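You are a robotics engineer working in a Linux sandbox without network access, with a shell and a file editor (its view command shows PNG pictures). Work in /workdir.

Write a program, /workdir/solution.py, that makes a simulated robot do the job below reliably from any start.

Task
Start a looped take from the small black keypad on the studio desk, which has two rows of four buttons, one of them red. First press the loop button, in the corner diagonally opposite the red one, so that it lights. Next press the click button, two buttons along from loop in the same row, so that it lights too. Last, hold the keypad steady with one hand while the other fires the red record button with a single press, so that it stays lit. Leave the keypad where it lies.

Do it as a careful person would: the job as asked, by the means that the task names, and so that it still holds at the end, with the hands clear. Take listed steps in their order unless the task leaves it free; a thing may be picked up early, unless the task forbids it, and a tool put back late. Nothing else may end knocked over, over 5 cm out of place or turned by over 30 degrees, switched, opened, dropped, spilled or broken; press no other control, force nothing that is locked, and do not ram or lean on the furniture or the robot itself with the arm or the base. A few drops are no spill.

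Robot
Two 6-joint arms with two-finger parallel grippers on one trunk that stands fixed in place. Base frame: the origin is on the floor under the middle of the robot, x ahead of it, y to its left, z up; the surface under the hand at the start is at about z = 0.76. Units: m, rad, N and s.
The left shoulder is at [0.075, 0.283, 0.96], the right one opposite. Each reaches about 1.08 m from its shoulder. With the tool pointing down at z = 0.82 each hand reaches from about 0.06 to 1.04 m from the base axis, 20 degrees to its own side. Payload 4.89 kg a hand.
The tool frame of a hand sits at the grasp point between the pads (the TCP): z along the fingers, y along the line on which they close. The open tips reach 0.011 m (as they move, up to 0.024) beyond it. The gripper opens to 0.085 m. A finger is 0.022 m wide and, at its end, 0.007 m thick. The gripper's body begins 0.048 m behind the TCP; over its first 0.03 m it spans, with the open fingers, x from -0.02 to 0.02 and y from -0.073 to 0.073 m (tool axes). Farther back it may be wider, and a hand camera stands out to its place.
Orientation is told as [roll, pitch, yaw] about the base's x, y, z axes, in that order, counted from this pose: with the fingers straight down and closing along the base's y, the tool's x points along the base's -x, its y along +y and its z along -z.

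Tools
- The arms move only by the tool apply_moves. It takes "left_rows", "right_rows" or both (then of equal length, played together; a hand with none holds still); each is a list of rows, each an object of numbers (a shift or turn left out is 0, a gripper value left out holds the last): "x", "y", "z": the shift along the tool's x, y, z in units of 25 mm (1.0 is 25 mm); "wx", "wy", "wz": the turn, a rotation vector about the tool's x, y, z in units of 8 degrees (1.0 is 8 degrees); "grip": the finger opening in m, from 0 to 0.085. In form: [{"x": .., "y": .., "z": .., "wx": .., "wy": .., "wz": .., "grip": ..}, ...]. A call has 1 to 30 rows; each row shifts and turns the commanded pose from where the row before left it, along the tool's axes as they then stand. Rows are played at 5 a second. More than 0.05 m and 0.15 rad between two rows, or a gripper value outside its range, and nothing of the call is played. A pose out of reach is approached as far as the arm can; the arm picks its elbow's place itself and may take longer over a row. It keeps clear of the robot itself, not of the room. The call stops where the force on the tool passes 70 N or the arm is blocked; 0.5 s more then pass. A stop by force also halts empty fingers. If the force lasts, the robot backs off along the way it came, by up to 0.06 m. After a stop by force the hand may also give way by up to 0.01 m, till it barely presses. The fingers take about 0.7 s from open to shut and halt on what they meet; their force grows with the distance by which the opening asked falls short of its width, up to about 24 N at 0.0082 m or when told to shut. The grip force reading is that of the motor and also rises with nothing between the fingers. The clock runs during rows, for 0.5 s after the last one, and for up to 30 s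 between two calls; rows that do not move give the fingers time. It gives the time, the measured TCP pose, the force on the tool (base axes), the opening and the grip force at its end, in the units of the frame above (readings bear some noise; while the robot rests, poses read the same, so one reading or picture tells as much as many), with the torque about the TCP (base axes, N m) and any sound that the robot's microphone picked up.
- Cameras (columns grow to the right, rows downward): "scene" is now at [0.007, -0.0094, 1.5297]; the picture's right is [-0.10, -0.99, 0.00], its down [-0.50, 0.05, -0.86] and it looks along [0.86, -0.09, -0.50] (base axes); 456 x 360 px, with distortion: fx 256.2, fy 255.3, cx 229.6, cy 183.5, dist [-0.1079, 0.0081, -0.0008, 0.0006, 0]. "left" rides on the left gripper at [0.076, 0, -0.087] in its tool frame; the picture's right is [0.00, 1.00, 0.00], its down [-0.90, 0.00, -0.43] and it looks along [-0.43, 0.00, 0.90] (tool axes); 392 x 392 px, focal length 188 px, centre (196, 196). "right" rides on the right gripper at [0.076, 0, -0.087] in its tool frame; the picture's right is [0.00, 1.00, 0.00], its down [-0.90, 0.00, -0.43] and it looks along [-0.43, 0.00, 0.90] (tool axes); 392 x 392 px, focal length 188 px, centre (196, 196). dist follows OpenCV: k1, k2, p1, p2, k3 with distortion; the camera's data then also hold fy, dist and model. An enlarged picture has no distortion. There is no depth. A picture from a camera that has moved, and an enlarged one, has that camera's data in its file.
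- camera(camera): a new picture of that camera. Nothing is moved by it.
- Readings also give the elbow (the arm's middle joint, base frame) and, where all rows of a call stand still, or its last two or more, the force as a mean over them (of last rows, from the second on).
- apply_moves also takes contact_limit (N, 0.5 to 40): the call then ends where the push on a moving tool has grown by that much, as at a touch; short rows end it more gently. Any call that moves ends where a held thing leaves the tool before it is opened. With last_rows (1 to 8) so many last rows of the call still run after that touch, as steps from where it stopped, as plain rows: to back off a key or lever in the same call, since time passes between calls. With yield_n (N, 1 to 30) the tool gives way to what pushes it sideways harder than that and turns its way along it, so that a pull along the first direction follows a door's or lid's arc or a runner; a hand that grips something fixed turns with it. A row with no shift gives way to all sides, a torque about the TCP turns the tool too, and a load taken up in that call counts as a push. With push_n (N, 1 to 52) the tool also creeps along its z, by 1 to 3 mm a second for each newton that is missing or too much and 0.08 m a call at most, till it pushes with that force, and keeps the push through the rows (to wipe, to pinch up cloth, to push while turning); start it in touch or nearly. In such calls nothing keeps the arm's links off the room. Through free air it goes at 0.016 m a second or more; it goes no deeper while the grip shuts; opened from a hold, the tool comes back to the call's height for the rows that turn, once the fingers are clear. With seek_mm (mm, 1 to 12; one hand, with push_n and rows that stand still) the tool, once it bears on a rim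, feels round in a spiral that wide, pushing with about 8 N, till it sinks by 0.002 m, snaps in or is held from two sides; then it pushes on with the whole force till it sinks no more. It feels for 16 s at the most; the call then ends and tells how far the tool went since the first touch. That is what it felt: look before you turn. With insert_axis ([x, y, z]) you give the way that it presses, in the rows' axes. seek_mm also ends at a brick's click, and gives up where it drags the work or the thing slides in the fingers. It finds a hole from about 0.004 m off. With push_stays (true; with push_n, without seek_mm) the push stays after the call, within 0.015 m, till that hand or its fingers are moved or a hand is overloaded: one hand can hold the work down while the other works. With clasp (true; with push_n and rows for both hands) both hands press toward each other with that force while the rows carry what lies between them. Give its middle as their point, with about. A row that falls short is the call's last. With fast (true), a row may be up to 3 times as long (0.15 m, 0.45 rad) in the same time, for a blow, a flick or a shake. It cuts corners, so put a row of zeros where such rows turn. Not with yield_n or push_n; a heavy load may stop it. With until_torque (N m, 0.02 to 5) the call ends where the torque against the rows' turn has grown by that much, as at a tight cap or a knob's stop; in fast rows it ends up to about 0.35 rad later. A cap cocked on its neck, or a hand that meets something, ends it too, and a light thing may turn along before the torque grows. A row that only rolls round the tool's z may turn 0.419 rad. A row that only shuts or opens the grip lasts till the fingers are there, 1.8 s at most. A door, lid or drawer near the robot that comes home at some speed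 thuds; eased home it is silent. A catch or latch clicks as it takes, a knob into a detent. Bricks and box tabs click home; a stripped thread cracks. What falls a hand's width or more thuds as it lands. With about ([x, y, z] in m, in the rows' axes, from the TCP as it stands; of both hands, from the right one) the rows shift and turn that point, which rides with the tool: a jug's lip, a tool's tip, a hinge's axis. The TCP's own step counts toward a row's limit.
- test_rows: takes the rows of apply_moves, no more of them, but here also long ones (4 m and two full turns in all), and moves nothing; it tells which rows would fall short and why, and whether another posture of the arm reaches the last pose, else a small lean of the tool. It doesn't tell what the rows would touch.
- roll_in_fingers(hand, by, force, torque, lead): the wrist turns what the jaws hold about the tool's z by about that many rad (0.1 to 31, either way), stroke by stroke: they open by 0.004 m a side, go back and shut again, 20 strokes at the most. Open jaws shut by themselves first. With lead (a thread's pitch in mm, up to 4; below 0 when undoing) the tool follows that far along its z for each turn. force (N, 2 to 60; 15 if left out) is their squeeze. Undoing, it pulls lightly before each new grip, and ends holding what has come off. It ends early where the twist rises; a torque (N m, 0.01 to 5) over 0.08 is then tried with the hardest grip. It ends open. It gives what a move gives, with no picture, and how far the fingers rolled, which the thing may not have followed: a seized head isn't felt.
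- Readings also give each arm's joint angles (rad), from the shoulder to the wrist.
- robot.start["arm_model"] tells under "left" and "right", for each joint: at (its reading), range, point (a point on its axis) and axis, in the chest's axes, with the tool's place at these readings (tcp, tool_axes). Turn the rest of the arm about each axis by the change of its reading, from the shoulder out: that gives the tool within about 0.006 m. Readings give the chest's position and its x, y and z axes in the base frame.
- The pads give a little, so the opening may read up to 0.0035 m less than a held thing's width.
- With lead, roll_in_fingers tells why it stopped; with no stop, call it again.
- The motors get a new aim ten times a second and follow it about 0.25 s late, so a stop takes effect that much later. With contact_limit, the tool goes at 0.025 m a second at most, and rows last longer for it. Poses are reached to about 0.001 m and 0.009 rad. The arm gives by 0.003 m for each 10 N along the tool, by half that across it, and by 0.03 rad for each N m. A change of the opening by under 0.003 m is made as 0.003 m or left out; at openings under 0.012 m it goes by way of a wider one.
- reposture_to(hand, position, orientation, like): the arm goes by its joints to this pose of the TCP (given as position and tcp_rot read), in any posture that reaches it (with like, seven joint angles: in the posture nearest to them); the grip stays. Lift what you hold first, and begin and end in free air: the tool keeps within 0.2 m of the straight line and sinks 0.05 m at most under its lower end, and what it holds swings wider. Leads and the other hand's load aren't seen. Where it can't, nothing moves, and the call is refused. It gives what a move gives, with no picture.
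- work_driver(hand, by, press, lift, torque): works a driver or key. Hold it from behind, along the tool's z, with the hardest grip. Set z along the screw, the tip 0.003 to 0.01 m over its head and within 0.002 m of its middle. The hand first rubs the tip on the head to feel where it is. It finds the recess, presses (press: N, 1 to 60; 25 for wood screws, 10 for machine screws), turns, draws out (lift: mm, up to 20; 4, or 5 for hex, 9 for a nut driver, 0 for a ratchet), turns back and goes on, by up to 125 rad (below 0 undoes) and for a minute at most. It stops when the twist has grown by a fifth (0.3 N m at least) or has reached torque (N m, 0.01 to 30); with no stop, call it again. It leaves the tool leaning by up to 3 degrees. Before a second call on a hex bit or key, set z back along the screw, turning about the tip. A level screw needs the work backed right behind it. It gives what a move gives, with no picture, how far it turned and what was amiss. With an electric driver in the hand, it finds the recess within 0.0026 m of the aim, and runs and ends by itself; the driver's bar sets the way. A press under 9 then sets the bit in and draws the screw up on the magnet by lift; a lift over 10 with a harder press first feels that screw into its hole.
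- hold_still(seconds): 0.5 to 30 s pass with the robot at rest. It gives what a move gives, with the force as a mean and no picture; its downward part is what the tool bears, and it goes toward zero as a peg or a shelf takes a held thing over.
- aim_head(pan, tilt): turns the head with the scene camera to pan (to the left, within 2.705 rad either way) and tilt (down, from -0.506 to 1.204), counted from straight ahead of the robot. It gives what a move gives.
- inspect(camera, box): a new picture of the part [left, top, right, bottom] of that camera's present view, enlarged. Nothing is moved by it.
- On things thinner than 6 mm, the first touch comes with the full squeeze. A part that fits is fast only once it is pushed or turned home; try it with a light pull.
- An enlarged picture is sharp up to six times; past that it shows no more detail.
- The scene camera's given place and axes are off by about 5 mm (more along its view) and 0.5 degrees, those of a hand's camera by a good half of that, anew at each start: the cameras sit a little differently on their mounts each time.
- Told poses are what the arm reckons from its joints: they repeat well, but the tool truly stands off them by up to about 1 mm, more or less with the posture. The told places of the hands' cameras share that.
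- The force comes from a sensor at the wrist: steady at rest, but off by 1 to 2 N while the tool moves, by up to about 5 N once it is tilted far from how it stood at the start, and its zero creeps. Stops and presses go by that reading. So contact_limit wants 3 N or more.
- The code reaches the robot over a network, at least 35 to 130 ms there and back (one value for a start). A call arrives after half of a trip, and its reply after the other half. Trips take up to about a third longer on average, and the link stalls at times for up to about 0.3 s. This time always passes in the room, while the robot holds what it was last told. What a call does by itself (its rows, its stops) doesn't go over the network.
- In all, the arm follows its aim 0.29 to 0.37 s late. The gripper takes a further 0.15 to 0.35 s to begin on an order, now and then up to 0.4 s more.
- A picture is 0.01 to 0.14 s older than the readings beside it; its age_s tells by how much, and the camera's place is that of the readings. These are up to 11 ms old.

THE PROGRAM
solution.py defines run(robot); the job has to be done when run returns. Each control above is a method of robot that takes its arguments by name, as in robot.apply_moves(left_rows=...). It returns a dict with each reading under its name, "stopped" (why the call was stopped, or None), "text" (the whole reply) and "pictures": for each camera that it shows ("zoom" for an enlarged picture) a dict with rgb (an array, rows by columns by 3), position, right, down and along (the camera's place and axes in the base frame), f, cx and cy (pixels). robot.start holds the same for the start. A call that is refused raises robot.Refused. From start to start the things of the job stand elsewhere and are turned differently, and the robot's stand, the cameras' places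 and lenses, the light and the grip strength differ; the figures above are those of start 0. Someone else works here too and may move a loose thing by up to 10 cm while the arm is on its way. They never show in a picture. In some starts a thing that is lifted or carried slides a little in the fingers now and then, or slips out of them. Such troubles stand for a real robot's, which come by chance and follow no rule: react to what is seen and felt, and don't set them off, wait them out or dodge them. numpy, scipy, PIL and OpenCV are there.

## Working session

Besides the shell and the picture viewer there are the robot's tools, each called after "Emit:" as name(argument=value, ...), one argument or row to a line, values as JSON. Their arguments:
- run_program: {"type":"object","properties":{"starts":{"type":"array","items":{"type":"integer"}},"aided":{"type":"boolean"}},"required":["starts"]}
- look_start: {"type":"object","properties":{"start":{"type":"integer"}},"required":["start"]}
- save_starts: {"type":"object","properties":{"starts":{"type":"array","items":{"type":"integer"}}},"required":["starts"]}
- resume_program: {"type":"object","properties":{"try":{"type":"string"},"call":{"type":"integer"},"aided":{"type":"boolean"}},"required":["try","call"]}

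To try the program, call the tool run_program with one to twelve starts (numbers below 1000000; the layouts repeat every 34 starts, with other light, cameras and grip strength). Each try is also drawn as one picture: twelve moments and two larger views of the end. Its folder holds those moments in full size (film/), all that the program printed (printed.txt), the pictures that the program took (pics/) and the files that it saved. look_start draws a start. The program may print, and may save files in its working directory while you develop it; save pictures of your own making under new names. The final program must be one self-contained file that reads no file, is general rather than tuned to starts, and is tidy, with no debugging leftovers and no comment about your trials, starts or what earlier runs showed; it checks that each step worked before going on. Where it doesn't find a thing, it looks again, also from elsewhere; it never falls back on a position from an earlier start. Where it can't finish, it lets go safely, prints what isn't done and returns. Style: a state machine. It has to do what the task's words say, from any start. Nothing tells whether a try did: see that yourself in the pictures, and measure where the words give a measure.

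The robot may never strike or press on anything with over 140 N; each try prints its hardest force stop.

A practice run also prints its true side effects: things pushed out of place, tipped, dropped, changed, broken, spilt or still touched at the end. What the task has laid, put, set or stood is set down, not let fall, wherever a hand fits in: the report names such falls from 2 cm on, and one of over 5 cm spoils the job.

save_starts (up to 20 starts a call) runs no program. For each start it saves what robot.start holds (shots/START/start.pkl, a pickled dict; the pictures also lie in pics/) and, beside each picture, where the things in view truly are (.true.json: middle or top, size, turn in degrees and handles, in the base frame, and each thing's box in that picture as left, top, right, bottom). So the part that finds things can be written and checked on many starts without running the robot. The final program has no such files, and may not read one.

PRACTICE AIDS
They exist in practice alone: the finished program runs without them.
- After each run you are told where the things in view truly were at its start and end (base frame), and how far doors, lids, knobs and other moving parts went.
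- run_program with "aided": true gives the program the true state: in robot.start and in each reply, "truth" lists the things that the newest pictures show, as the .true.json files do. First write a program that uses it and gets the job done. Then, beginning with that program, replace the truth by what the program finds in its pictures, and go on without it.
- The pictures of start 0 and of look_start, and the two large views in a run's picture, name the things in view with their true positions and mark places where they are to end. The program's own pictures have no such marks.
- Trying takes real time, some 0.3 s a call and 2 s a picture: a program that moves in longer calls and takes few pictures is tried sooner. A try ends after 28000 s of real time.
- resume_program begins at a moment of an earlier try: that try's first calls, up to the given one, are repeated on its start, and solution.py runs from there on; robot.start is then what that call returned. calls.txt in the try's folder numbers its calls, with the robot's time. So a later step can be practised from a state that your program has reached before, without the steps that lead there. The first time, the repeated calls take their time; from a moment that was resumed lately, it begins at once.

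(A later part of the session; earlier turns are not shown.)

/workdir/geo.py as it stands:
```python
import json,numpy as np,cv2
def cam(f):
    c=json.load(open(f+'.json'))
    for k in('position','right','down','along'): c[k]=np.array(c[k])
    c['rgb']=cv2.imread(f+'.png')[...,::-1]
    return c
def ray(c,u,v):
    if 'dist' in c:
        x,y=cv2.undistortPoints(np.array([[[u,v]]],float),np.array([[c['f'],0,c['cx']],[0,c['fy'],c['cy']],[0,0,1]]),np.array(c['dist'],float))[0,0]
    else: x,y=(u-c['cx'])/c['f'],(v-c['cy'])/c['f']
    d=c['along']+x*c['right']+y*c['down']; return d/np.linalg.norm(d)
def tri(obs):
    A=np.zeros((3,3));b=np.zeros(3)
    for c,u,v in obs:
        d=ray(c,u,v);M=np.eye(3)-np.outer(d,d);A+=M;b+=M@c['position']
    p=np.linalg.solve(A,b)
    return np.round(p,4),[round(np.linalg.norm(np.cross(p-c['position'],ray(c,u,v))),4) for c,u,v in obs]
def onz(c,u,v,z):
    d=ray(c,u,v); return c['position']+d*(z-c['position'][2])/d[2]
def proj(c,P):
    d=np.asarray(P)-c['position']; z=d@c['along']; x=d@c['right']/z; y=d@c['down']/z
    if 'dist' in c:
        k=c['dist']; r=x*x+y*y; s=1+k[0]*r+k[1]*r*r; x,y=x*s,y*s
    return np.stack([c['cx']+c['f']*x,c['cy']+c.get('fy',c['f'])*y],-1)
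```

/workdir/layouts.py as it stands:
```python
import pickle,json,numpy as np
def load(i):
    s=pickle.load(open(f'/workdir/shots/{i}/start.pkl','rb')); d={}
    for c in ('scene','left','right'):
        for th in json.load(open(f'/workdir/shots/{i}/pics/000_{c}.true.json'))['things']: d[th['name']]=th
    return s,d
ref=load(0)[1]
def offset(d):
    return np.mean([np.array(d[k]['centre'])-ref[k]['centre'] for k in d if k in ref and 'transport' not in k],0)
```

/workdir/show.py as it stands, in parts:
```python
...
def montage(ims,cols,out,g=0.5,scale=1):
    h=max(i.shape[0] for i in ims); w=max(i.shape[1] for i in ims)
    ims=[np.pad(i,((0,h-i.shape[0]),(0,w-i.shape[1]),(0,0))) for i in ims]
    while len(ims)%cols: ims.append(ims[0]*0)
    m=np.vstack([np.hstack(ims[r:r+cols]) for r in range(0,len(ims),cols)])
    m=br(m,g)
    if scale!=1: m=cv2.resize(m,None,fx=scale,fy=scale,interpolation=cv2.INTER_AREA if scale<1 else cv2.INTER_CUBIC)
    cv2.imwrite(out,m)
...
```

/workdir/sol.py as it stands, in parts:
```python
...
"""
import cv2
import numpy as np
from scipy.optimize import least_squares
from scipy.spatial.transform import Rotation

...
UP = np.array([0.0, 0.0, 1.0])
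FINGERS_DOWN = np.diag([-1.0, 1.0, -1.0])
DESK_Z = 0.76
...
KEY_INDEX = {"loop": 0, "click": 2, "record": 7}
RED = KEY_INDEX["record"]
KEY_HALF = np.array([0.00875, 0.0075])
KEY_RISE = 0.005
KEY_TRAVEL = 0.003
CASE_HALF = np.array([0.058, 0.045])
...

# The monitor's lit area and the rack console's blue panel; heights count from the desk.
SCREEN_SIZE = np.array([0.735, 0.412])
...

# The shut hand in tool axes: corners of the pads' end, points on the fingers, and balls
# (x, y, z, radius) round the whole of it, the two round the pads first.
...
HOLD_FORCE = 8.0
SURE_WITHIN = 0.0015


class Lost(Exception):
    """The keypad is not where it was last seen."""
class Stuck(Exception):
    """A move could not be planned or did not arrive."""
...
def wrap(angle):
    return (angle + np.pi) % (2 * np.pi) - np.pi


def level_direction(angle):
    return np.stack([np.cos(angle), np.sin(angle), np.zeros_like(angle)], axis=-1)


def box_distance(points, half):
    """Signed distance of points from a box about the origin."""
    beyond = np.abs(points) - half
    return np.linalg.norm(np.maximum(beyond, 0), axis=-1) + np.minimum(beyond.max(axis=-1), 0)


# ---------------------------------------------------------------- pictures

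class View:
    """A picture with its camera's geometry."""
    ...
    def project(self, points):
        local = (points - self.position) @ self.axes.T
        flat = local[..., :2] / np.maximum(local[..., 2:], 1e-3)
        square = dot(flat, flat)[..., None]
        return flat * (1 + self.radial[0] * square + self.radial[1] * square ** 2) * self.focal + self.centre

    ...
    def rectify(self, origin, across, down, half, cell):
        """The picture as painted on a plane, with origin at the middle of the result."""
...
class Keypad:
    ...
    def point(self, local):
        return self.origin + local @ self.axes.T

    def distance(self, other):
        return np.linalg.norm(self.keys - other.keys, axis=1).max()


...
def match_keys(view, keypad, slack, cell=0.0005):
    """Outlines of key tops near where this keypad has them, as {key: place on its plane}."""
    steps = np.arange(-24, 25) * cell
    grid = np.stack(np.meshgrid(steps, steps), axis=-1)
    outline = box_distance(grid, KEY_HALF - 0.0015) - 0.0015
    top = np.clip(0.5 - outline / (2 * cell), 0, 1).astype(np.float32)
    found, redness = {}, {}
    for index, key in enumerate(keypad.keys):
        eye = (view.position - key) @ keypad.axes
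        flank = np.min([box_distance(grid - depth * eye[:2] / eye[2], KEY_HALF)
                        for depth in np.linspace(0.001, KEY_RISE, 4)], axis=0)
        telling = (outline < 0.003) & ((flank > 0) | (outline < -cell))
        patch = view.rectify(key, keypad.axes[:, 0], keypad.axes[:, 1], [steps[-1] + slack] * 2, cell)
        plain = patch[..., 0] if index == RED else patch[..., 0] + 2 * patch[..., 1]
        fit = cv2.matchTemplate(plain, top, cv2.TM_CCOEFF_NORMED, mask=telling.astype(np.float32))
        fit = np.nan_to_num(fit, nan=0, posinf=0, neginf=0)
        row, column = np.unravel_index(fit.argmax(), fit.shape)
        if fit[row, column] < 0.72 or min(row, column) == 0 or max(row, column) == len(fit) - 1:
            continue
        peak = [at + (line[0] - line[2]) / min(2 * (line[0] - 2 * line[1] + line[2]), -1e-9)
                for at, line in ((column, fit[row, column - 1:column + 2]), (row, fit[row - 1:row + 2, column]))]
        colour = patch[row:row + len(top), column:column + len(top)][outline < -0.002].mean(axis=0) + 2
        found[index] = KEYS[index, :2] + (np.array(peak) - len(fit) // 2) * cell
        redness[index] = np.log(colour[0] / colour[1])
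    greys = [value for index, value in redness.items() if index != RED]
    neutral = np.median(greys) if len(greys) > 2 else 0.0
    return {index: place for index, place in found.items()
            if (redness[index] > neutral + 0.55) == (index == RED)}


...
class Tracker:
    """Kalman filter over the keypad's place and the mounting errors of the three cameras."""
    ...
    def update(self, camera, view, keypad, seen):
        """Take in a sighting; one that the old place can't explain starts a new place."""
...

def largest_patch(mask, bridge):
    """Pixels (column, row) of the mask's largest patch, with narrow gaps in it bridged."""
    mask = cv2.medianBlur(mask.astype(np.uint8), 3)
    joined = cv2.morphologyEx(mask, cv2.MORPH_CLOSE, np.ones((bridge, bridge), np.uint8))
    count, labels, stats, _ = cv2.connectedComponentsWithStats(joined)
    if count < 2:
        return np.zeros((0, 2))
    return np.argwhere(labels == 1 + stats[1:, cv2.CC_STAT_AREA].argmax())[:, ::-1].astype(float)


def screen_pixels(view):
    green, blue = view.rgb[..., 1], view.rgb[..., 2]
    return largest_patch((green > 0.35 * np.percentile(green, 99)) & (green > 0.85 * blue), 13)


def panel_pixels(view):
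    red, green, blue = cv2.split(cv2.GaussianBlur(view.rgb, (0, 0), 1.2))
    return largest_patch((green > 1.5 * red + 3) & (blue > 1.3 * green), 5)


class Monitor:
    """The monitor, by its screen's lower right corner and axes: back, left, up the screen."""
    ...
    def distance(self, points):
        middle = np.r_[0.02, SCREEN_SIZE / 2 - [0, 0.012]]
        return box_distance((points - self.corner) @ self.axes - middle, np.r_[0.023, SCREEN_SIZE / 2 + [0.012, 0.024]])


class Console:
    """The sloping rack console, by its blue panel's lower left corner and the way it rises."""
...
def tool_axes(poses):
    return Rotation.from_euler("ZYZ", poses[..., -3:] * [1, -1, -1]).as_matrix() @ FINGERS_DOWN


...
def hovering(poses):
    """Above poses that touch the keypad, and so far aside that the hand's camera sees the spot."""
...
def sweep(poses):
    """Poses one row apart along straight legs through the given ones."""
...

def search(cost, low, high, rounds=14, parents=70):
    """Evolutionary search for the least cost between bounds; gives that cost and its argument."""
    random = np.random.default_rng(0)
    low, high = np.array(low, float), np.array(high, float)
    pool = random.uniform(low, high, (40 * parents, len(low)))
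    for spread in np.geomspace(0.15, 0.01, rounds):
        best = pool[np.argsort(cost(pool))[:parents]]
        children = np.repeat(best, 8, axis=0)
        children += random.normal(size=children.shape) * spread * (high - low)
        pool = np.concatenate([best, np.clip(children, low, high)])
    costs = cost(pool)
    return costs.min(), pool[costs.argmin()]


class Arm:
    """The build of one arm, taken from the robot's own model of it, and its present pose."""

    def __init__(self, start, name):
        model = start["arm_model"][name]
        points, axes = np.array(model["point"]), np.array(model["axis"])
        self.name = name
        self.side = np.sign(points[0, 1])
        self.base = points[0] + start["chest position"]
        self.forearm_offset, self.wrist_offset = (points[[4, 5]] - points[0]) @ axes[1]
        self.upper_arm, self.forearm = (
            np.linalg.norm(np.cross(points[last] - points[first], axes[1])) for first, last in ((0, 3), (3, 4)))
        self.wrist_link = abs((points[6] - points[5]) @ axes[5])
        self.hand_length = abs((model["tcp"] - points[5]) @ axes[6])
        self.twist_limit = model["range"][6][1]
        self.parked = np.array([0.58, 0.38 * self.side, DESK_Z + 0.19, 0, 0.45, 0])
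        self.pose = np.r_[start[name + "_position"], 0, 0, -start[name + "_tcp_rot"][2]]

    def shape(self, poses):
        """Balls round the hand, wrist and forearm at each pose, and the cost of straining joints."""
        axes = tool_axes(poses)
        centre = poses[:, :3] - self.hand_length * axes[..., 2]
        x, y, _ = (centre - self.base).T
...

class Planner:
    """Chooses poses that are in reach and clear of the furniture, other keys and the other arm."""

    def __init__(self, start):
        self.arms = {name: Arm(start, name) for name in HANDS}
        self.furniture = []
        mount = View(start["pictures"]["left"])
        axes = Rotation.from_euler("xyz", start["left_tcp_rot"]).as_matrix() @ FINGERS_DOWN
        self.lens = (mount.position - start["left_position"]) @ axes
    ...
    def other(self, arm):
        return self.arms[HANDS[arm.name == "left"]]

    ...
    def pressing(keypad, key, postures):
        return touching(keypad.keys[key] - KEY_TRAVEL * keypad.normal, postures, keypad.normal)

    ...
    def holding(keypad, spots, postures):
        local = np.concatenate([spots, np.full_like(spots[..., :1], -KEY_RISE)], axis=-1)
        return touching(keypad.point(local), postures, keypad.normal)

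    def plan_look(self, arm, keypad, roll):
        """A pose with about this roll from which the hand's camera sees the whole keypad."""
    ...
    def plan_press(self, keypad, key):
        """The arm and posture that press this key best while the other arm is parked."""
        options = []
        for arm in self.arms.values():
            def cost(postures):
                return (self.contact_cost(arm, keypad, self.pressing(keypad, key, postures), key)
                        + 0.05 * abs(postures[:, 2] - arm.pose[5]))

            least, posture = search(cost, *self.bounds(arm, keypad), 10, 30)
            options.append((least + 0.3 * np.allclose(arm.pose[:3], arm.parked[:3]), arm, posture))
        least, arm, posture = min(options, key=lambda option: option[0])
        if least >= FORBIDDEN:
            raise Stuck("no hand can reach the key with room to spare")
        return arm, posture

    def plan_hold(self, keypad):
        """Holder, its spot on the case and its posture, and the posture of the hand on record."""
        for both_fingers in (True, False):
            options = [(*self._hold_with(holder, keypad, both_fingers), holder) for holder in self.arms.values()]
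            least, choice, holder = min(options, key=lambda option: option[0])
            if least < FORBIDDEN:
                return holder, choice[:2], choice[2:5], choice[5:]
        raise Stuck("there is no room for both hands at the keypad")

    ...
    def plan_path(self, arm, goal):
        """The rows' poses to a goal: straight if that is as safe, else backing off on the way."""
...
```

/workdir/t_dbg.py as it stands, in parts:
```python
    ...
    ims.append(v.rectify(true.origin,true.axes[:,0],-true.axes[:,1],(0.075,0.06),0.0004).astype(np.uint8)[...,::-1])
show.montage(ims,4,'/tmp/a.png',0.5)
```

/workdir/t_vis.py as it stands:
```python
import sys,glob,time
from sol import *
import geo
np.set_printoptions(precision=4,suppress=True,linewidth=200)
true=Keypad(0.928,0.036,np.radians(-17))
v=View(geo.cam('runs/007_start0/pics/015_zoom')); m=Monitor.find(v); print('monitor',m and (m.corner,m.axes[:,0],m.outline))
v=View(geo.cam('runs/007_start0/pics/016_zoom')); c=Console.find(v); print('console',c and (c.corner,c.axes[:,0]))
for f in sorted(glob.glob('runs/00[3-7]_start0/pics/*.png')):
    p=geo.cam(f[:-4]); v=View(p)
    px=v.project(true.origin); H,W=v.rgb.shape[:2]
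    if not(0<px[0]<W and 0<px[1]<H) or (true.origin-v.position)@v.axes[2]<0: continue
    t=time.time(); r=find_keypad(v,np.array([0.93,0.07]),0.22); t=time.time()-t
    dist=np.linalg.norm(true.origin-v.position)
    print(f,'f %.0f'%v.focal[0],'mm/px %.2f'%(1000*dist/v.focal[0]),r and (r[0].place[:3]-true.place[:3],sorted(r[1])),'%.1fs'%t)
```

```bash
cd /workdir; cat > src/d_job.py <<'EOF'
# ---------------------------------------------------------------- the robot

def shifted(pose, shift):
    return np.r_[pose[:3] + shift, pose[3:]]


class Rig:
    """Moves the arms through poses, takes pictures and keeps track of hands and keypad."""

    def __init__(self, robot):
        self.robot = robot
        self.reading = robot.start
        self.planner = Planner(robot.start)
        self.tracker = Tracker()
        self.scene = robot.start["pictures"]["scene"]

    def measured(self, arm):
        turn = Rotation.from_euler("xyz", self.reading[arm.name + "_tcp_rot"])
        return np.array(self.reading[arm.name + "_position"]), turn.as_matrix() @ FINGERS_DOWN

    def rows(self, arm, poses):
        position, axes = self.measured(arm)
        rows = []
        for pose, next_axes in zip(poses, tool_axes(poses)):
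            shift = (pose[:3] - position) @ axes / 0.025
            turn = Rotation.from_matrix(axes.T @ next_axes).as_rotvec() / np.radians(8)
            rows.append(dict(zip(("x", "y", "z", "wx", "wy", "wz"), np.r_[shift, turn].tolist()), grip=0.0))
            position, axes = pose[:3], next_axes
        return rows

    def play(self, arm, poses, **options):
        """One call that takes a shut hand through these poses, or as far as it gets."""
        self.reading = self.robot.apply_moves(**{arm.name + "_rows": self.rows(arm, poses)}, **options)
        position, axes = self.measured(arm)
        passed = np.vstack([arm.pose, poses])
        misses = (np.linalg.norm(passed[:, :3] - position, axis=1)
                  + 0.1 * np.linalg.norm(tool_axes(passed) - axes, axis=(1, 2)))
        arm.pose = np.r_[position, passed[misses.argmin(), 3:]]
        return self.reading

    def follow(self, arm, path, **options):
        for first in range(0, len(path), 30):
            part = path[first:first + 30]
            stopped = self.play(arm, part, **options)["stopped"]
            position, axes = self.measured(arm)
            askew = Rotation.from_matrix(axes.T @ tool_axes(part[-1])).magnitude()
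            if stopped or np.linalg.norm(position - part[-1, :3]) > 0.005 or askew > 0.04:
                raise Stuck(f"the {arm.name} hand did not arrive ({stopped or 'it fell short'})")

    def travel(self, arm, goal):
        self.follow(arm, self.planner.plan_path(arm, goal))

    def lift(self, arm):
        """Straight up to the hovering height, if the fingers are lower."""
        lack = hovering(arm.pose)[2] - arm.pose[2]
        if lack > 0.003:
            self.follow(arm, sweep([arm.pose, shifted(arm.pose, lack * UP)])[1:])

    def park(self, arm):
        if not arm.is_parked:
            self.lift(arm)
            self.travel(arm, arm.parked)

    def force(self, arm):
        self.reading = self.robot.hold_still(seconds=0.5)
        return np.array(self.reading.get(arm.name + "_mean force", self.reading[arm.name + "_force"]))

    def aim_head(self, pan, tilt):
        self.robot.aim_head(pan=pan, tilt=tilt)
        self.scene = self.picture("scene")

    def picture(self, camera):
        return self.robot.camera(camera=camera)["pictures"][camera]

    def enlarge(self, camera, whole, middle, radius):
        """A new view of the part of a camera's whole picture that lies round this pixel."""
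        size = np.array(whole["rgb"].shape[1::-1])
        half = size / 2 * np.clip(2 * radius / size[1], 1 / 6, 1)
        middle = np.clip(middle, half, size - half)
        box = np.round(np.r_[middle - half, middle + half]).astype(int).tolist()
        return self.tracker.view(camera, self.robot.inspect(camera=camera, box=box)["pictures"]["zoom"])

    def close_up(self, camera, point, radius):
        """A view of what lies within radius of a point."""
        whole = self.scene if camera == "scene" else self.picture(camera)
        view = self.tracker.view(camera, whole)
        pixels = view.focal[0] * radius / max((point - view.position) @ view.axes[2], 0.05)
        return self.enlarge(camera, whole, view.project(point), pixels)

    def sight(self, camera, point, radius, expected=None):
        """Look for the keypad round a point; tells whether it was seen."""
        view = self.close_up(camera, point, radius)
        found = find_keypad(view, point, radius + 0.08, expected)
        if found:
            self.tracker.update(camera, view, *found)
        return bool(found)

    def check_keypad(self, arm, planned, allowed):
        """The keypad as seen now, which has to lie about where it was planned for."""
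        for camera in (arm.name, "scene"):
            if self.sight(camera, planned.origin, 0.09, self.tracker.keypad):
                if self.tracker.keypad.distance(planned) > allowed:
                    raise Lost("the keypad has moved")
                return self.tracker.keypad
        raise Lost("the keypad is out of sight")


# ---------------------------------------------------------------- the job

class Job:
    """A state machine: each state does one step, checks it and gives the next state."""

    def __init__(self, robot):
        self.rig = Rig(robot)
        self.planner = self.rig.planner
        self.troubles = (Lost, Stuck, robot.Refused)
        self.todo = ["loop", "click", "record"]
        self.monitor = None
        self.hold = None

    def run(self):
        state, setbacks = self.clear_view, []
        while state is not None and len(setbacks) < MOST_SETBACKS:
            try:
                state = state()
            except self.troubles as trouble:
                setbacks.append(trouble)
                state = self.clear_view
        if state is not None:
            self.give_up(setbacks[-1])

    def withdraw(self):
        arms = sorted(self.planner.arms.values(), key=lambda arm: bool(self.hold) and arm is self.hold.holder)
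        for arm in arms:
            self.rig.park(arm)
        self.hold = None

    def give_up(self, reason):
        try:
            self.withdraw()
        except self.troubles as trouble:
            print(f"The hands could not be parked: {trouble}")
        print(f"Not done: {', '.join(self.todo) or 'the last check'} ({reason})")

    def clear_view(self):
        self.withdraw()
        if not self.todo:
            return self.verify
        return self.find if self.planner.furniture else self.survey

    def survey(self):
        rig = self.rig
        rig.aim_head(0.15, 0.6)
        pixels = screen_pixels(View(rig.scene))
        low, high = pixels.min(axis=0), pixels.max(axis=0)
        self.monitor = Monitor.find(rig.enlarge("scene", rig.scene, (low + high) / 2, 0.6 * max(high - low)))
        console = Console.find(rig.close_up("scene", np.array([0.95, -0.15, 0.8]), 0.28))
        self.planner.furniture = [thing for thing in (self.monitor, console) if thing]
        self.status()
        return self.find

    def status(self):
        if self.monitor:
            self.rig.close_up("scene", self.monitor.outline[1:].mean(axis=0) - 0.03 * UP, 0.1)

    def find(self):
        rig = self.rig
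        for x, y in ((0.9, 0), (0.9, 0.35), (0.9, -0.35)):
            if rig.sight("scene", np.array([x, y, DESK_Z]), 0.25):
                if rig.sight("scene", rig.tracker.keypad.origin, 0.09, rig.tracker.keypad):
                    return self.measure
        raise Lost("the keypad was not found")

    def measure(self):
        rig = self.rig
        keypad = rig.tracker.keypad
        arm, posture = self.planner.plan_press(keypad, KEY_INDEX[self.todo[0]])
        for roll in sorted((0, np.copysign(2.8, posture[2])), key=lambda roll: -abs(roll - posture[2])):
            pose = self.planner.plan_look(arm, keypad, roll)
            if pose is not None:
                rig.travel(arm, pose)
                keypad = rig.check_keypad(arm, keypad, 0.04)
        return self.next_step()

    def next_step(self):
        return self.steady if self.todo[0] == "record" else self.switch_on

    def reach(self, arm, keypad, contact):
        """Bring the fingers just over their spot; contact gives its pose for a keypad."""
        rig = self.rig
        rig.travel(arm, hovering(contact(keypad)))
        keypad = rig.check_keypad(arm, keypad, 0.006)
        poised = shifted(contact(keypad), 0.014 * keypad.normal)
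        rig.follow(arm, sweep([arm.pose, np.r_[poised[:2], arm.pose[2:]], poised])[1:], contact_limit=4)
        return rig.check_keypad(arm, keypad, 0.003)

    def press(self, arm, keypad, key, posture):
        """Press a key once and come off it at once; tells whether it clicked."""
        keypad = self.reach(arm, keypad, lambda seen: self.planner.pressing(seen, key, posture))
        bottom = self.planner.pressing(keypad, key, posture)
        heights = np.r_[0.01, 0.008, np.arange(0.006, -0.0085, -0.001), -0.002, 0.008]
        reply = self.rig.play(arm, np.array([shifted(bottom, height * keypad.normal) for height in heights]),
                              contact_limit=5, last_rows=2)
        self.rig.lift(arm)
        return "click" in str(reply.get("heard"))

    def switch_on(self):
        name, keypad = self.todo[0], self.rig.tracker.keypad
        arm, posture = self.planner.plan_press(keypad, KEY_INDEX[name])
        self.rig.park(self.planner.other(arm))
        clicked = self.press(arm, keypad, KEY_INDEX[name], posture)
        self.status()
        if not clicked:
            raise Stuck(f"the {name} button did not light")
        self.todo.pop(0)
        return self.next_step()

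    def steady(self):
        rig, keypad = self.rig, self.rig.tracker.keypad
        self.withdraw()
        hold = self.hold = self.planner.plan_hold(keypad)
        arm = hold.holder
        keypad = self.reach(arm, keypad, lambda seen: self.planner.holding(seen, hold.spot, hold.posture))
        contact = self.planner.holding(keypad, hold.spot, hold.posture)
        free = rig.force(arm)
        heights = np.r_[0.01, 0.008, np.arange(0.006, -0.0075, -0.001)]
        rig.play(arm, np.array([shifted(contact, height * UP) for height in heights]), contact_limit=4)
        for _ in range(6):
            push = (rig.force(arm) - free) @ UP
            if abs(arm.pose[2] - contact[2]) > 0.004:
                break
            if abs(push - HOLD_FORCE) < 2.5:
                return self.record
            step = np.clip((push - HOLD_FORCE) * 0.0002, -0.001, 0.001)
            rig.play(arm, shifted(arm.pose, step * UP)[None])
        raise Stuck("the hand found no hold on the case")

    def record(self):
        hold = self.hold
        clicked = self.press(self.planner.other(hold.holder), self.rig.tracker.keypad, RED, hold.press_posture)
        self.status()
        if not clicked:
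            raise Stuck("the record button did not fire")
        self.todo.pop(0)
        return self.clear_view

    def verify(self):
        self.status()
        print("Done")


def run(robot):
    Job(robot).run()
EOF
python3 - <<'EOF'
import re
p='/workdir/src/c_plan.py'; s=open(p).read()
s=s.replace("""        self.pose = np.r_[start[name + "_position"], 0, 0, -start[name + "_tcp_rot"][2]]
""","""        self.pose = np.r_[start[name + "_position"], 0, 0, -start[name + "_tcp_rot"][2]]

    @property
    def is_parked(self):
        return np.allclose(self.pose, self.parked, atol=0.005)
""")
s=s.replace("0.3 * np.allclose(arm.pose[:3], arm.parked[:3])","0.3 * arm.is_parked")
s=s.replace("return holder, choice[:2], choice[2:5], choice[5:]","return Hold(holder, choice[:2], choice[2:5], choice[5:])")
s=s.replace("class Planner:",'Hold = namedtuple("Hold", "holder spot posture press_posture")\n\n\nclass Planner:')
open(p,'w').write(s)
p='/workdir/src/a_head.py'; s=open(p).read()
s=s.replace("import cv2\n","from collections import namedtuple\n\nimport cv2\n").replace("SURE_WITHIN = 0.0015\n","SURE_WITHIN = 0.0015\nMOST_SETBACKS = 8\n")
open(p,'w').write(s)
EOF
cat > src/z_dev.py <<'EOF'


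# ================= DEV WRAPPER =================
import pickle, time as _time
np.set_printoptions(precision=4, suppress=True, linewidth=220)
_LOG = []
class _Spy:
    def __init__(s, robot):
        s._r = robot; s.start = robot.start; s.Refused = robot.Refused; s.n = 0; s.truth = None; s.t = 0
        s._truth(robot.start)
    def _truth(s, r):
        for th in r.get('truth') or []:
            if th['name'] == 'transport keypad': s.truth = (th['centre'], th['yaw'])
    def __getattr__(s, name):
        f = getattr(s._r, name)
        def g(**k):
            r = f(**k); s.n += 1; s._truth(r); s.t = r.get('time', s.t)
            _LOG.append((s.n, name, k, {a: b for a, b in r.items() if a not in ('pictures', 'truth')}, s.truth))
            if name in ('apply_moves', 'hold_still'):
                h = 'left' if 'left_rows' in k else 'right' if 'right_rows' in k else None
                extra = [l for l in r['text'].split('\n') if 'touch' in l or 'short' in l or 'push' in l]
                if h: print('  %d t%.1f %s %drows'%(s.n, r['time'], h, len(k[h+'_rows'])), r[h+'_position'], 'F', r['left_force'], r['right_force'], r['stopped'] or '', r.get('heard',''), extra or '')
                else: print('  %d t%.1f still'%(s.n, r['time']), r['left_force'], r['right_force'], [a for a in r if 'mean' in a])
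            return r
        return g
def _wrap(cls, name, after=None):
    f = getattr(cls, name)
    def g(self, *a, **k):
        if after is None: print('STATE', name, 't%.1f' % _SPY.t)
        t0 = _time.process_time()
        try: out = f(self, *a, **k)
        except Exception as e:
            print('  !!', name, type(e).__name__, e); raise
        if after: after(self, a, out, _time.process_time() - t0)
        return out
    g.__name__ = name
    setattr(cls, name, g)
for _n in ('clear_view','survey','find','measure','switch_on','steady','record','verify'):
    if hasattr(Job, _n): _wrap(Job, _n)
_find = find_keypad
def find_keypad(*a, **k):
    global _SEEN
    r = _find(*a, **k); _SEEN = r; return r
def _sight(self, a, out, dt):
    k = self.tracker.keypad.place
    e = _SPY.truth and np.array([1000*(k[0]-_SPY.truth[0][0]), 1000*(k[1]-_SPY.truth[0][1]), np.degrees(wrap(k[2]-np.radians(_SPY.truth[1])))]).round(1)
    print('  %d sight'%_SPY.n, a[0], out and ''.join(map(str, sorted(_SEEN[1]))), k, 'doubt %.4f' % self.tracker.doubt, 'ERR', e)
_wrap(Rig, 'sight', _sight)
_wrap(Planner, 'plan_press', lambda s, a, o, dt: print('  plan_press', o[0].name, o[1], '%.1fs' % dt))
_wrap(Planner, 'plan_look', lambda s, a, o, dt: print('  plan_look', o, '%.1fs' % dt))
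_wrap(Planner, 'plan_hold', lambda s, a, o, dt: print('  plan_hold', o[0].name, *o[1:], '%.1fs' % dt))
_run = run
def run(robot):
    global _SPY
    _SPY = _Spy(robot)
    try: _run(_SPY)
    finally: pickle.dump(_LOG, open('log.pkl', 'wb'))
EOF
cat > build.sh <<'EOF'
cd /workdir
cat src/a_head.py src/b_vision.py src/c_plan.py src/d_job.py > sol.py
if [ "$1" = dev ]; then cat sol.py src/z_dev.py > solution.py; fi
if [ "$1" = final ]; then cp sol.py solution.py; fi
EOF
python3 - <<'EOF'
p='/workdir/src/b_vision.py'; s=open(p).read()
s=s.replace("""        telling = (outline < 0.003) & ((flank > 0) | (outline < -cell))
""","""        label = box_distance(grid - KEY_RISE * eye[:2] / eye[2] - LABEL_OFFSET, LABEL_HALF)
        telling = (outline < 0.003) & ((flank > 0) & (label > 0) | (outline < -cell))
""")
s=s.replace("green > 1.5 * red + 3","green > 1.25 * red + 1")
open(p,'w').write(s)
p='/workdir/src/a_head.py'; s=open(p).read()
s=s.replace("KEY_RISE = 0.005\n","LABEL_OFFSET = np.array([0.0, -0.0115])\nLABEL_HALF = np.array([0.012, 0.0025])\nKEY_RISE = 0.005\n")
open(p,'w').write(s)
EOF
sh build.sh dev; python3 t_vis.py | grep -v "000_\|_scene"
```

```text
monitor (array([0.9653, 0.1768, 0.818 ]), array([ 0.9441, -0.0522, -0.3256]), array([[0.9653, 0.1768, 0.818 ],
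       [1.0971, 0.1743, 1.2008],
       [1.1357, 0.905 , 1.1955]]))
console None
runs/003_start0/pics/003_zoom.png f 753 mm/px 1.57 (array([0.0009, 0.0081, 6.2815]), [0, 1, 2, 3, 4, 5, 6, 7]) 0.5s
runs/003_start0/pics/004_zoom.png f 1522 mm/px 0.77 (array([0.0011, 0.0079, 6.2804]), [0, 1, 2, 3, 4, 5, 6, 7]) 0.5s
runs/003_start0/pics/005_zoom.png f 2918 mm/px 0.40 (array([0.001 , 0.0079, 6.2806]), [0, 1, 2, 3, 4, 5, 6, 7]) 0.6s
runs/003_start0/pics/006_zoom.png f 1527 mm/px 0.77 (array([0.0011, 0.008 , 6.2803]), [0, 1, 2, 3, 4, 5, 6, 7]) 0.5s
runs/004_start0/pics/008_left.png f 188 mm/px 2.97 (array([ 0.0008, -0.001 ,  6.2781]), [0, 1, 2, 3, 4, 5, 6, 7]) 0.6s
runs/004_start0/pics/009_right.png f 188 mm/px 3.07 None 0.4s
runs/004_start0/pics/011_left.png f 188 mm/px 2.23 (array([ 0.0003, -0.0002,  6.2785]), [0, 1, 2, 3, 4, 5, 6, 7]) 0.6s
runs/004_start0/pics/012_zoom.png f 951 mm/px 1.24 (array([0.0008, 0.0078, 6.2809]), [0, 1, 2, 3, 4, 5, 6, 7]) 0.6s
runs/004_start0/pics/015_left.png f 188 mm/px 1.69 (array([-0.0008,  0.0002,  6.2732]), [0, 1, 2, 3, 4, 5, 6, 7]) 0.6s
runs/004_start0/pics/016_zoom.png f 616 mm/px 0.52 (array([-0.0009,  0.0002,  6.2756]), [0, 1, 2, 3, 4, 5, 6, 7]) 0.6s
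runs/004_start0/pics/019_right.png f 188 mm/px 2.41 (array([0.0024, 0.0073, 6.2787]), [0, 1, 2, 3, 4, 5, 6, 7]) 0.5s
runs/004_start0/pics/021_left.png f 188 mm/px 1.05 (array([-0.0019,  0.0008,  6.2767]), [0, 1, 2, 3, 4, 5, 6, 7]) 0.6s
runs/004_start0/pics/022_zoom.png f 462 mm/px 0.43 (array([-0.0021,  0.0008,  6.2759]), [0, 1, 2, 3, 4, 5, 6, 7]) 0.6s
runs/004_start0/pics/024_left.png f 188 mm/px 1.04 None 0.5s
runs/004_start0/pics/026_right.png f 188 mm/px 2.41 (array([0.0025, 0.0068, 6.2826]), [0, 1, 2, 3, 4, 5, 6, 7]) 0.6s
runs/005_start0/pics/007_left.png f 188 mm/px 0.90 (array([-0.0015,  0.0007,  6.2766]), [1, 2, 3, 4, 5, 6, 7]) 0.5s
runs/005_start0/pics/010_left.png f 188 mm/px 0.77 (array([-0.0011,  0.0007,  6.2763]), [1, 2, 3, 4, 5, 6, 7]) 0.5s
runs/005_start0/pics/015_left.png f 188 mm/px 0.76 (array([-0.0016,  0.0007,  6.2775]), [1, 2, 3, 4, 5, 6, 7]) 0.5s
runs/005_start0/pics/020_left.png f 188 mm/px 0.75 (array([-0.0015,  0.0007,  6.2767]), [1, 2, 3, 4, 5, 6, 7]) 0.5s
runs/005_start0/pics/025_left.png f 188 mm/px 0.74 (array([-0.0014,  0.0007,  6.2764]), [1, 2, 3, 4, 5, 6, 7]) 0.5s
runs/005_start0/pics/029_left.png f 188 mm/px 0.74 (array([-0.0015,  0.0005,  6.2764]), [1, 2, 3, 4, 5, 6, 7]) 0.6s
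runs/005_start0/pics/034_left.png f 188 mm/px 0.73 (array([-0.0016,  0.0006,  6.2759]), [1, 2, 3, 4, 5, 6, 7]) 0.6s
runs/005_start0/pics/039_left.png f 188 mm/px 0.73 (array([-0.0016,  0.0007,  6.2764]), [1, 2, 3, 4, 5, 6, 7]) 0.5s
runs/005_start0/pics/044_left.png f 188 mm/px 0.72 (array([-0.0017,  0.0008,  6.2763]), [1, 2, 3, 4, 5, 6, 7]) 0.4s
runs/005_start0/pics/056_left.png f 188 mm/px 1.00 (array([-0.0019,  0.0007,  6.2772]), [1, 2, 3, 4, 5, 6, 7]) 0.5s
runs/005_start0/pics/057_zoom.png f 410 mm/px 0.46 (array([-0.002 ,  0.0009,  6.2766]), [1, 2, 3, 4, 5, 6, 7]) 0.5s
runs/005_start0/pics/058_zoom.png f 1524 mm/px 0.77 None 0.4s
runs/006_start0/pics/006_left.png f 188 mm/px 1.28 (array([ 0.0001, -0.0007,  6.2748]), [0, 1, 2, 3, 4, 5, 6, 7]) 0.5s
runs/006_start0/pics/007_zoom.png f 528 mm/px 0.46 (array([ 0.0001, -0.0007,  6.2757]), [0, 1, 2, 3, 4, 5, 6, 7]) 0.5s
runs/006_start0/pics/008_zoom.png f 1939 mm/px 0.61 (array([0.0013, 0.0079, 6.2808]), [0, 1, 2, 3, 4, 5, 6, 7]) 0.6s
runs/006_start0/pics/016_left.png f 188 mm/px 1.27 (array([-0.0001, -0.0007,  6.2745]), [0, 1, 2, 3, 4, 5, 6, 7]) 0.6s
runs/006_start0/pics/017_zoom.png f 528 mm/px 0.45 (array([-0.0001, -0.0008,  6.2757]), [0, 1, 2, 3, 4, 5, 6, 7]) 0.6s
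runs/006_start0/pics/018_zoom.png f 1939 mm/px 0.61 (array([0.0012, 0.0077, 6.2812]), [0, 1, 2, 3, 4, 5, 6, 7]) 0.6s
runs/006_start0/pics/027_left.png f 188 mm/px 1.27 (array([-0.0003, -0.0006,  6.2747]), [0, 1, 2, 3, 4, 5, 6, 7]) 0.6s
runs/006_start0/pics/028_zoom.png f 528 mm/px 0.45 (array([-0.0004, -0.0008,  6.2751]), [0, 1, 2, 3, 4, 5, 6, 7]) 0.6s
runs/006_start0/pics/029_zoom.png f 1939 mm/px 0.61 (array([0.0012, 0.0078, 6.281 ]), [0, 1, 2, 3, 4, 5, 6, 7]) 0.6s
runs/006_start0/pics/037_left.png f 188 mm/px 1.27 (array([-0.0001, -0.0008,  6.2735]), [0, 1, 2, 3, 4, 5, 6, 7]) 0.6s
runs/006_start0/pics/038_zoom.png f 528 mm/px 0.45 (array([-0.0002, -0.0008,  6.2762]), [0, 1, 2, 3, 4, 5, 6, 7]) 0.5s
runs/006_start0/pics/039_zoom.png f 1939 mm/px 0.61 (array([0.0012, 0.0078, 6.281 ]), [0, 1, 2, 3, 4, 5, 6, 7]) 0.6s
runs/007_start0/pics/015_zoom.png f 484 mm/px 2.44 (array([-0.0002,  0.0077,  6.2778]), [0, 1, 2, 3, 4, 5, 6, 7]) 0.6s
runs/007_start0/pics/016_zoom.png f 732 mm/px 1.61 (array([0.0007, 0.0078, 6.2789]), [0, 1, 2, 3, 4, 5, 6, 7]) 0.5s
runs/007_start0/pics/018_left.png f 188 mm/px 2.83 (array([-0.0023, -0.0008,  6.2739]), [0, 1, 2, 3, 4, 5, 6, 7]) 0.5s
runs/007_start0/pics/021_right.png f 188 mm/px 2.37 (array([0.0013, 0.0056, 6.2792]), [0, 1, 2, 3, 4, 5, 6, 7]) 0.5s
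```

```bash
cd /workdir; python3 - <<'EOF'
from sol import *
import geo,show
from layouts import *
ims=[]
def feat(rgb,s):
    r,g,b=cv2.split(cv2.GaussianBlur(rgb,(0,0),s))
    return (g-r)/(g+r+4)
v=View(geo.cam('runs/007_start0/pics/016_zoom'))
views=[(v,np.zeros(3))]
for i in (1,2,3,6,7,11,15,18,27,30,31):
    s,d=load(i); views.append((View(s['pictures']['scene']),offset(d)))
rising=level_direction(np.array(-0.29)); right=np.cross(rising,UP); sl=np.radians(29.5); up=rising*np.cos(sl)+UP*np.sin(sl)
for v,o in views:
    im=v.rectify(np.array([0.96,-0.046,0.806])+o+0.15*right+0.08*up,right,-up,(0.36,0.2),0.003)
    f=feat(im,1.0)
    ims.append(np.vstack([show.br(im[...,::-1].clip(0,255)),np.repeat((np.clip(f+0.5,0,1)*255).astype(np.uint8)[...,None],3,2)]))
show.montage(ims,6,'/tmp/a.png',1)
EOF
```

```text
(no output)
```

View /tmp/a.png

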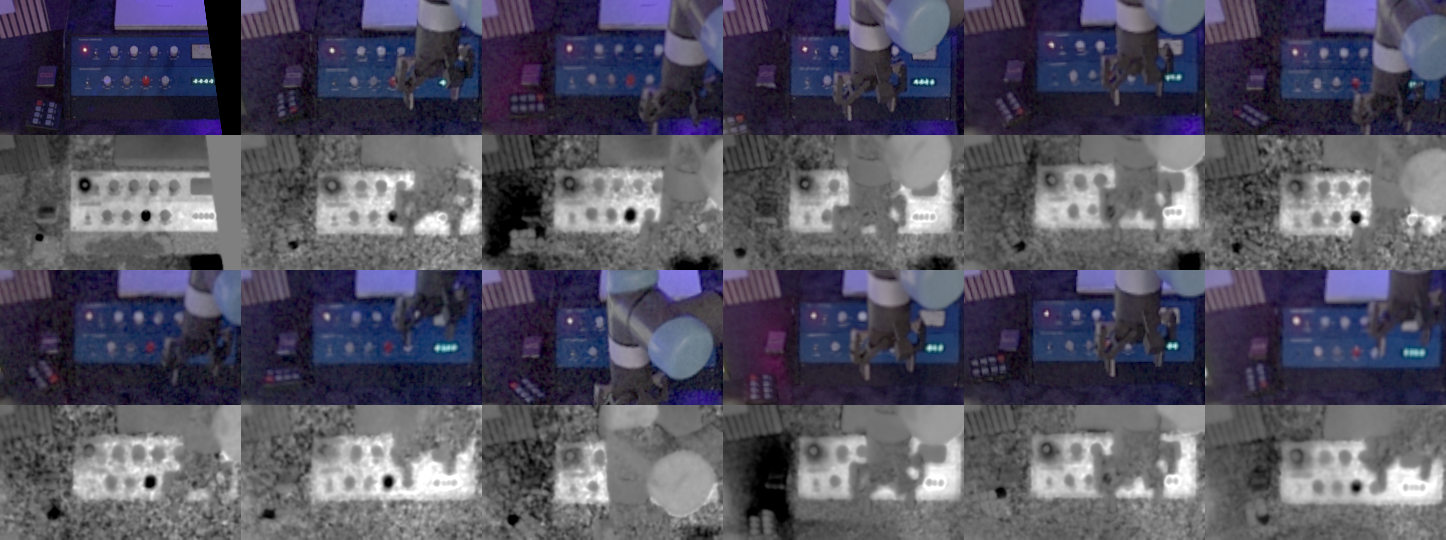

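```bash
cd /workdir; python3 - <<'EOF'
p='/workdir/src/b_vision.py'; s=open(p).read()
i=s.index("def largest_patch")
s=s[:i]+'''class Face:
    """A rectangle of known size that leans back from a level lower edge.

    Its axes run from the lower left corner to the right, up the face and out of it.
    """

    def __init__(self, x, y, yaw):
        self.corner = np.array([x, y, DESK_Z + self.FOOT])
        self.axes = self.turned(np.array(yaw))

    @classmethod
    def turned(cls, yaws):
        angles = np.stack([yaws - np.pi / 2, np.full_like(yaws, cls.SLOPE)], axis=-1)
        return Rotation.from_euler("ZX", angles).as_matrix()

    @classmethod
    def find(cls, view):
        """The face where its colour stands out most across its edges, or None."""
        colour = cls.colour(*cv2.split(cv2.GaussianBlur(view.rgb, (0, 0), 0.8)))
        sides = np.concatenate([np.linspace(first, last, 16, endpoint=False) for first, last in zip(
            ([0, 0], [1, 0], [1, 1], [0, 1]), ([1, 0], [1, 1], [0, 1], [0, 0]))])
        insets = np.array([0.004, 0.01, 0.025, 0.06, -0.004, -0.01, -0.025, -0.05])[:, None, None]
        samples = (insets + sides * (cls.SIZE - 2 * insets)).reshape(-1, 2)

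        def cost(places):
            corners = np.c_[places[:, :2], np.full(len(places), DESK_Z + cls.FOOT)]
            pixels = view.project(corners[:, None] + samples @ cls.turned(places[:, 2]).transpose(0, 2, 1)[:, :2])
            values = cv2.remap(colour, np.clip(pixels, -9, 9999).astype(np.float32), None, cv2.INTER_LINEAR)
            inside, outside = np.split(values, 2, axis=1)
            return (outside - inside).mean(axis=1)

        least, place = search(cost, [0.5, -0.6, -0.8], [1.4, 1.3, 0.8], finest=0.001)
        return cls(*place) if -least > cls.CONTRAST else None


class Monitor(Face):
    """The monitor, by its lit screen."""

    SIZE = np.array([0.735, 0.412])
    FOOT = 0.058
    SLOPE = np.radians(71)
    CONTRAST = 0.4

    @staticmethod
    def colour(red, green, blue):
        return np.clip(green / np.percentile(green, 99), 0, 1)

    def distance(self, points):
        middle = np.r_[self.SIZE / 2 - [0, 0.012], -0.02]
        return box_distance((points - self.corner) @ self.axes - middle, np.r_[self.SIZE / 2 + [0.012, 0.024], 0.023])


class Console(Face):
    """The sloping rack console, by its blue panel."""

    SIZE = np.array([0.483, 0.178])
    FOOT = 0.046
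    SLOPE = np.radians(28)
    CONTRAST = 0.2

    @staticmethod
    def colour(red, green, blue):
        return np.clip(2 * (green - red) / (green + red + 4) + 0.2, 0, 1) * (blue > 1.4 * green)

    def distance(self, points):
        """Distance from the console's body, and from the layer of its knobs and switches."""
        right, up, out = np.moveaxis((points - self.corner) @ self.axes, -1, 0)
        back = up * np.cos(self.SLOPE) - out * np.sin(self.SLOPE)
        out = out + np.maximum(back - self.SIZE[1] * np.cos(self.SLOPE), 0) * np.sin(self.SLOPE)
        body = np.stack([out - 0.01, -0.018 - right, -0.07 - back], axis=-1)
        knobs = np.stack([out - 0.025, 0.045 - right, 0.015 - back], axis=-1)
        return np.minimum(*(box_distance(np.maximum(beyond + 1, 0), 1) for beyond in (body, knobs)))


'''
open(p,'w').write(s)

p='/workdir/src/c_plan.py'; s=open(p).read()
i=s.index("def search("); j=s.index("class Arm:")
s=s[:i]+s[j:]
open(p,'w').write(s)
p='/workdir/src/a_head.py'; s=open(p).read()
i=s.index("# The monitor's lit area"); j=s.index("# The shut hand")
s=s[:i]+s[j:]
s=s.replace("from scipy.optimize import least_squares\n","")
s+='''def search(cost, low, high, rounds=14, parents=70, finest=0.01):
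    """Evolutionary search for the least cost between bounds; gives that cost and its argument."""
    random = np.random.default_rng(0)
    low, high = np.array(low, float), np.array(high, float)
    pool = random.uniform(low, high, (40 * parents, len(low)))
    for spread in np.geomspace(0.15, finest, rounds):
        best = pool[np.argsort(cost(pool))[:parents]]
        children = np.repeat(best, 8, axis=0)
        children += random.normal(size=children.shape) * spread * (high - low)
        pool = np.concatenate([best, np.clip(children, low, high)])
    costs = cost(pool)
    return costs.min(), pool[costs.argmin()]


'''
open(p,'w').write(s)
EOF
sh build.sh; cat > t_face.py <<'EOF'
import sol,time
from sol import *
from layouts import *
import geo
np.set_printoptions(precision=3,suppress=True,linewidth=200)
_s=sol.search
def s2(*a,**k):
    global last
    r=_s(*a,**k); last=r; return r
sol.search=s2
vs=[('007',View(geo.cam('runs/007_start0/pics/014_scene')),np.zeros(3))]
for i in range(34):
    s,d=load(i); vs.append((i,View(s['pictures']['scene']),offset(d)))
for i,v,o in vs:
    out=[]
    t=time.time()
    for K in (Monitor,Console):
        f=K.find(v); out.append((bool(f),round(float(-last[0]),2),last[1]-np.r_[o[:2],0]))
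    print(i,out,'%.1f'%(time.time()-t))
EOF
python3 t_face.py
```

```text
007 [(True, 0.67, array([ 0.992,  0.908, -0.056])), (True, 0.45, array([ 0.951, -0.041, -0.283]))] 2.0
0 [(True, 0.54, array([ 0.992,  0.906, -0.053])), (True, 0.35, array([ 0.951, -0.043, -0.308]))] 1.8
1 [(False, 0.37, array([ 0.977,  0.894, -0.035])), (True, 0.35, array([ 0.941, -0.06 , -0.318]))] 1.8
2 [(True, 0.41, array([ 0.999,  0.901, -0.043])), (True, 0.25, array([ 0.99 ,  0.101, -0.26 ]))] 1.8
3 [(True, 0.56, array([ 1.001,  0.919, -0.041])), (True, 0.39, array([ 0.946, -0.032, -0.292]))] 1.9
4 [(True, 0.53, array([ 0.991,  0.895, -0.036])), (True, 0.32, array([ 0.948, -0.063, -0.283]))] 1.9
5 [(True, 0.51, array([ 0.983,  0.896, -0.051])), (True, 0.41, array([ 0.937, -0.056, -0.264]))] 1.9
6 [(True, 0.54, array([ 1.01 ,  0.902, -0.041])), (True, 0.39, array([ 0.949, -0.057, -0.25 ]))] 2.0
7 [(False, 0.36, array([ 0.977,  0.892, -0.053])), (True, 0.29, array([ 0.933, -0.055, -0.303]))] 2.0
8 [(True, 0.52, array([ 1.   ,  0.906, -0.034])), (True, 0.39, array([ 0.952, -0.044, -0.292]))] 1.9
9 [(True, 0.51, array([ 0.99 ,  0.902, -0.042])), (True, 0.24, array([ 0.973, -0.041, -0.561]))] 2.0
10 [(False, 0.35, array([ 0.976,  0.879, -0.097])), (True, 0.26, array([ 0.921, -0.062, -0.279]))] 2.1
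11 [(True, 0.49, array([ 1.003,  0.897, -0.036])), (True, 0.23, array([ 0.828, -0.123,  0.624]))] 1.9
12 [(True, 0.57, array([ 0.993,  0.914, -0.048])), (True, 0.28, array([ 0.943, -0.035, -0.308]))] 1.9
13 [(True, 0.55, array([ 0.987,  0.896, -0.043])), (True, 0.35, array([ 0.915, -0.057, -0.196]))] 2.1
14 [(True, 0.51, array([ 0.997,  0.902, -0.064])), (True, 0.4, array([ 0.938, -0.042, -0.278]))] 1.8
15 [(True, 0.51, array([ 0.991,  0.902, -0.041])), (True, 0.41, array([ 0.951, -0.054, -0.27 ]))] 1.9
16 [(True, 0.45, array([ 0.982,  0.892, -0.053])), (True, 0.39, array([ 0.947, -0.062, -0.27 ]))] 1.8
17 [(True, 0.53, array([ 1.005,  0.896, -0.05 ])), (True, 0.37, array([ 0.946, -0.057, -0.299]))] 1.9
18 [(True, 0.48, array([ 0.981,  0.896, -0.076])), (True, 0.21, array([ 0.946, -0.045, -0.424]))] 1.9
19 [(True, 0.53, array([ 1.004,  0.902, -0.038])), (True, 0.2, array([ 0.966, -0.051, -0.305]))] 1.9
20 [(True, 0.49, array([ 0.981,  0.906, -0.031])), (True, 0.38, array([ 0.951, -0.05 , -0.27 ]))] 1.8
21 [(True, 0.52, array([ 1.   ,  0.912, -0.039])), (True, 0.38, array([ 0.952, -0.04 , -0.285]))] 1.9
22 [(True, 0.49, array([ 0.976,  0.907, -0.029])), (True, 0.39, array([ 0.94 , -0.048, -0.272]))] 1.9
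23 [(True, 0.54, array([ 0.99 ,  0.889, -0.067])), (True, 0.35, array([ 0.933, -0.053, -0.287]))] 1.7
24 [(True, 0.48, array([ 0.966,  0.896, -0.084])), (True, 0.32, array([ 0.844, -0.037, -0.212]))] 1.9
25 [(True, 0.47, array([ 0.979,  0.885, -0.093])), (True, 0.24, array([ 0.984,  0.08 , -0.303]))] 1.8
26 [(True, 0.51, array([ 0.986,  0.887, -0.094])), (True, 0.44, array([ 0.926, -0.055, -0.277]))] 1.8
27 [(True, 0.41, array([ 0.998,  0.891, -0.037])), (True, 0.38, array([ 0.953, -0.065, -0.278]))] 1.9
28 [(True, 0.54, array([ 0.984,  0.906, -0.05 ])), (True, 0.32, array([ 0.948, -0.041, -0.325]))] 1.8
29 [(True, 0.55, array([ 0.983,  0.91 , -0.062])), (True, 0.32, array([ 0.933, -0.04 , -0.281]))] 1.6
30 [(False, 0.36, array([ 1.039,  0.92 , -0.062])), (True, 0.35, array([ 0.958, -0.052, -0.263]))] 1.8
31 [(False, 0.4, array([ 0.977,  0.884, -0.085])), (True, 0.38, array([ 0.941, -0.057, -0.327]))] 1.9
32 [(True, 0.52, array([ 0.979,  0.897, -0.063])), (True, 0.35, array([ 0.916, -0.044, -0.25 ]))] 1.7
33 [(True, 0.5, array([ 0.986,  0.913, -0.047])), (True, 0.37, array([ 0.947, -0.035, -0.267]))] 1.6
```

```bash
cd /workdir; python3 - <<'EOF'
p='/workdir/src/d_job.py'; s=open(p).read()
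i=s.index("        pixels = screen_pixels"); j=s.index("        self.planner.furniture = [thing")
s=s[:i]+'''        view = rig.tracker.view("scene", rig.scene)
        self.monitor, console = Monitor.find(view), Console.find(view)
'''+s[j:]
s=s.replace("self.monitor.outline[1:].mean(axis=0) - 0.03 * UP","self.monitor.corner + self.monitor.axes @ [0.44, 0.35, 0]")
open(p,'w').write(s)
p='/workdir/src/z_dev.py'; s=open(p).read()
s=s.replace("_run = run","""_wrap(Job, 'survey', lambda s, a, o, dt: print('  furniture', [(type(f).__name__, f.corner, f.axes[:, 0]) for f in s.planner.furniture]))
_run = run""")
open(p,'w').write(s)
EOF
sed -i 's/CONTRAST = 0.4/CONTRAST = 0.35/' src/b_vision.py; sh build.sh dev; python3 -c "import solution"
```

```text
(no output)
```

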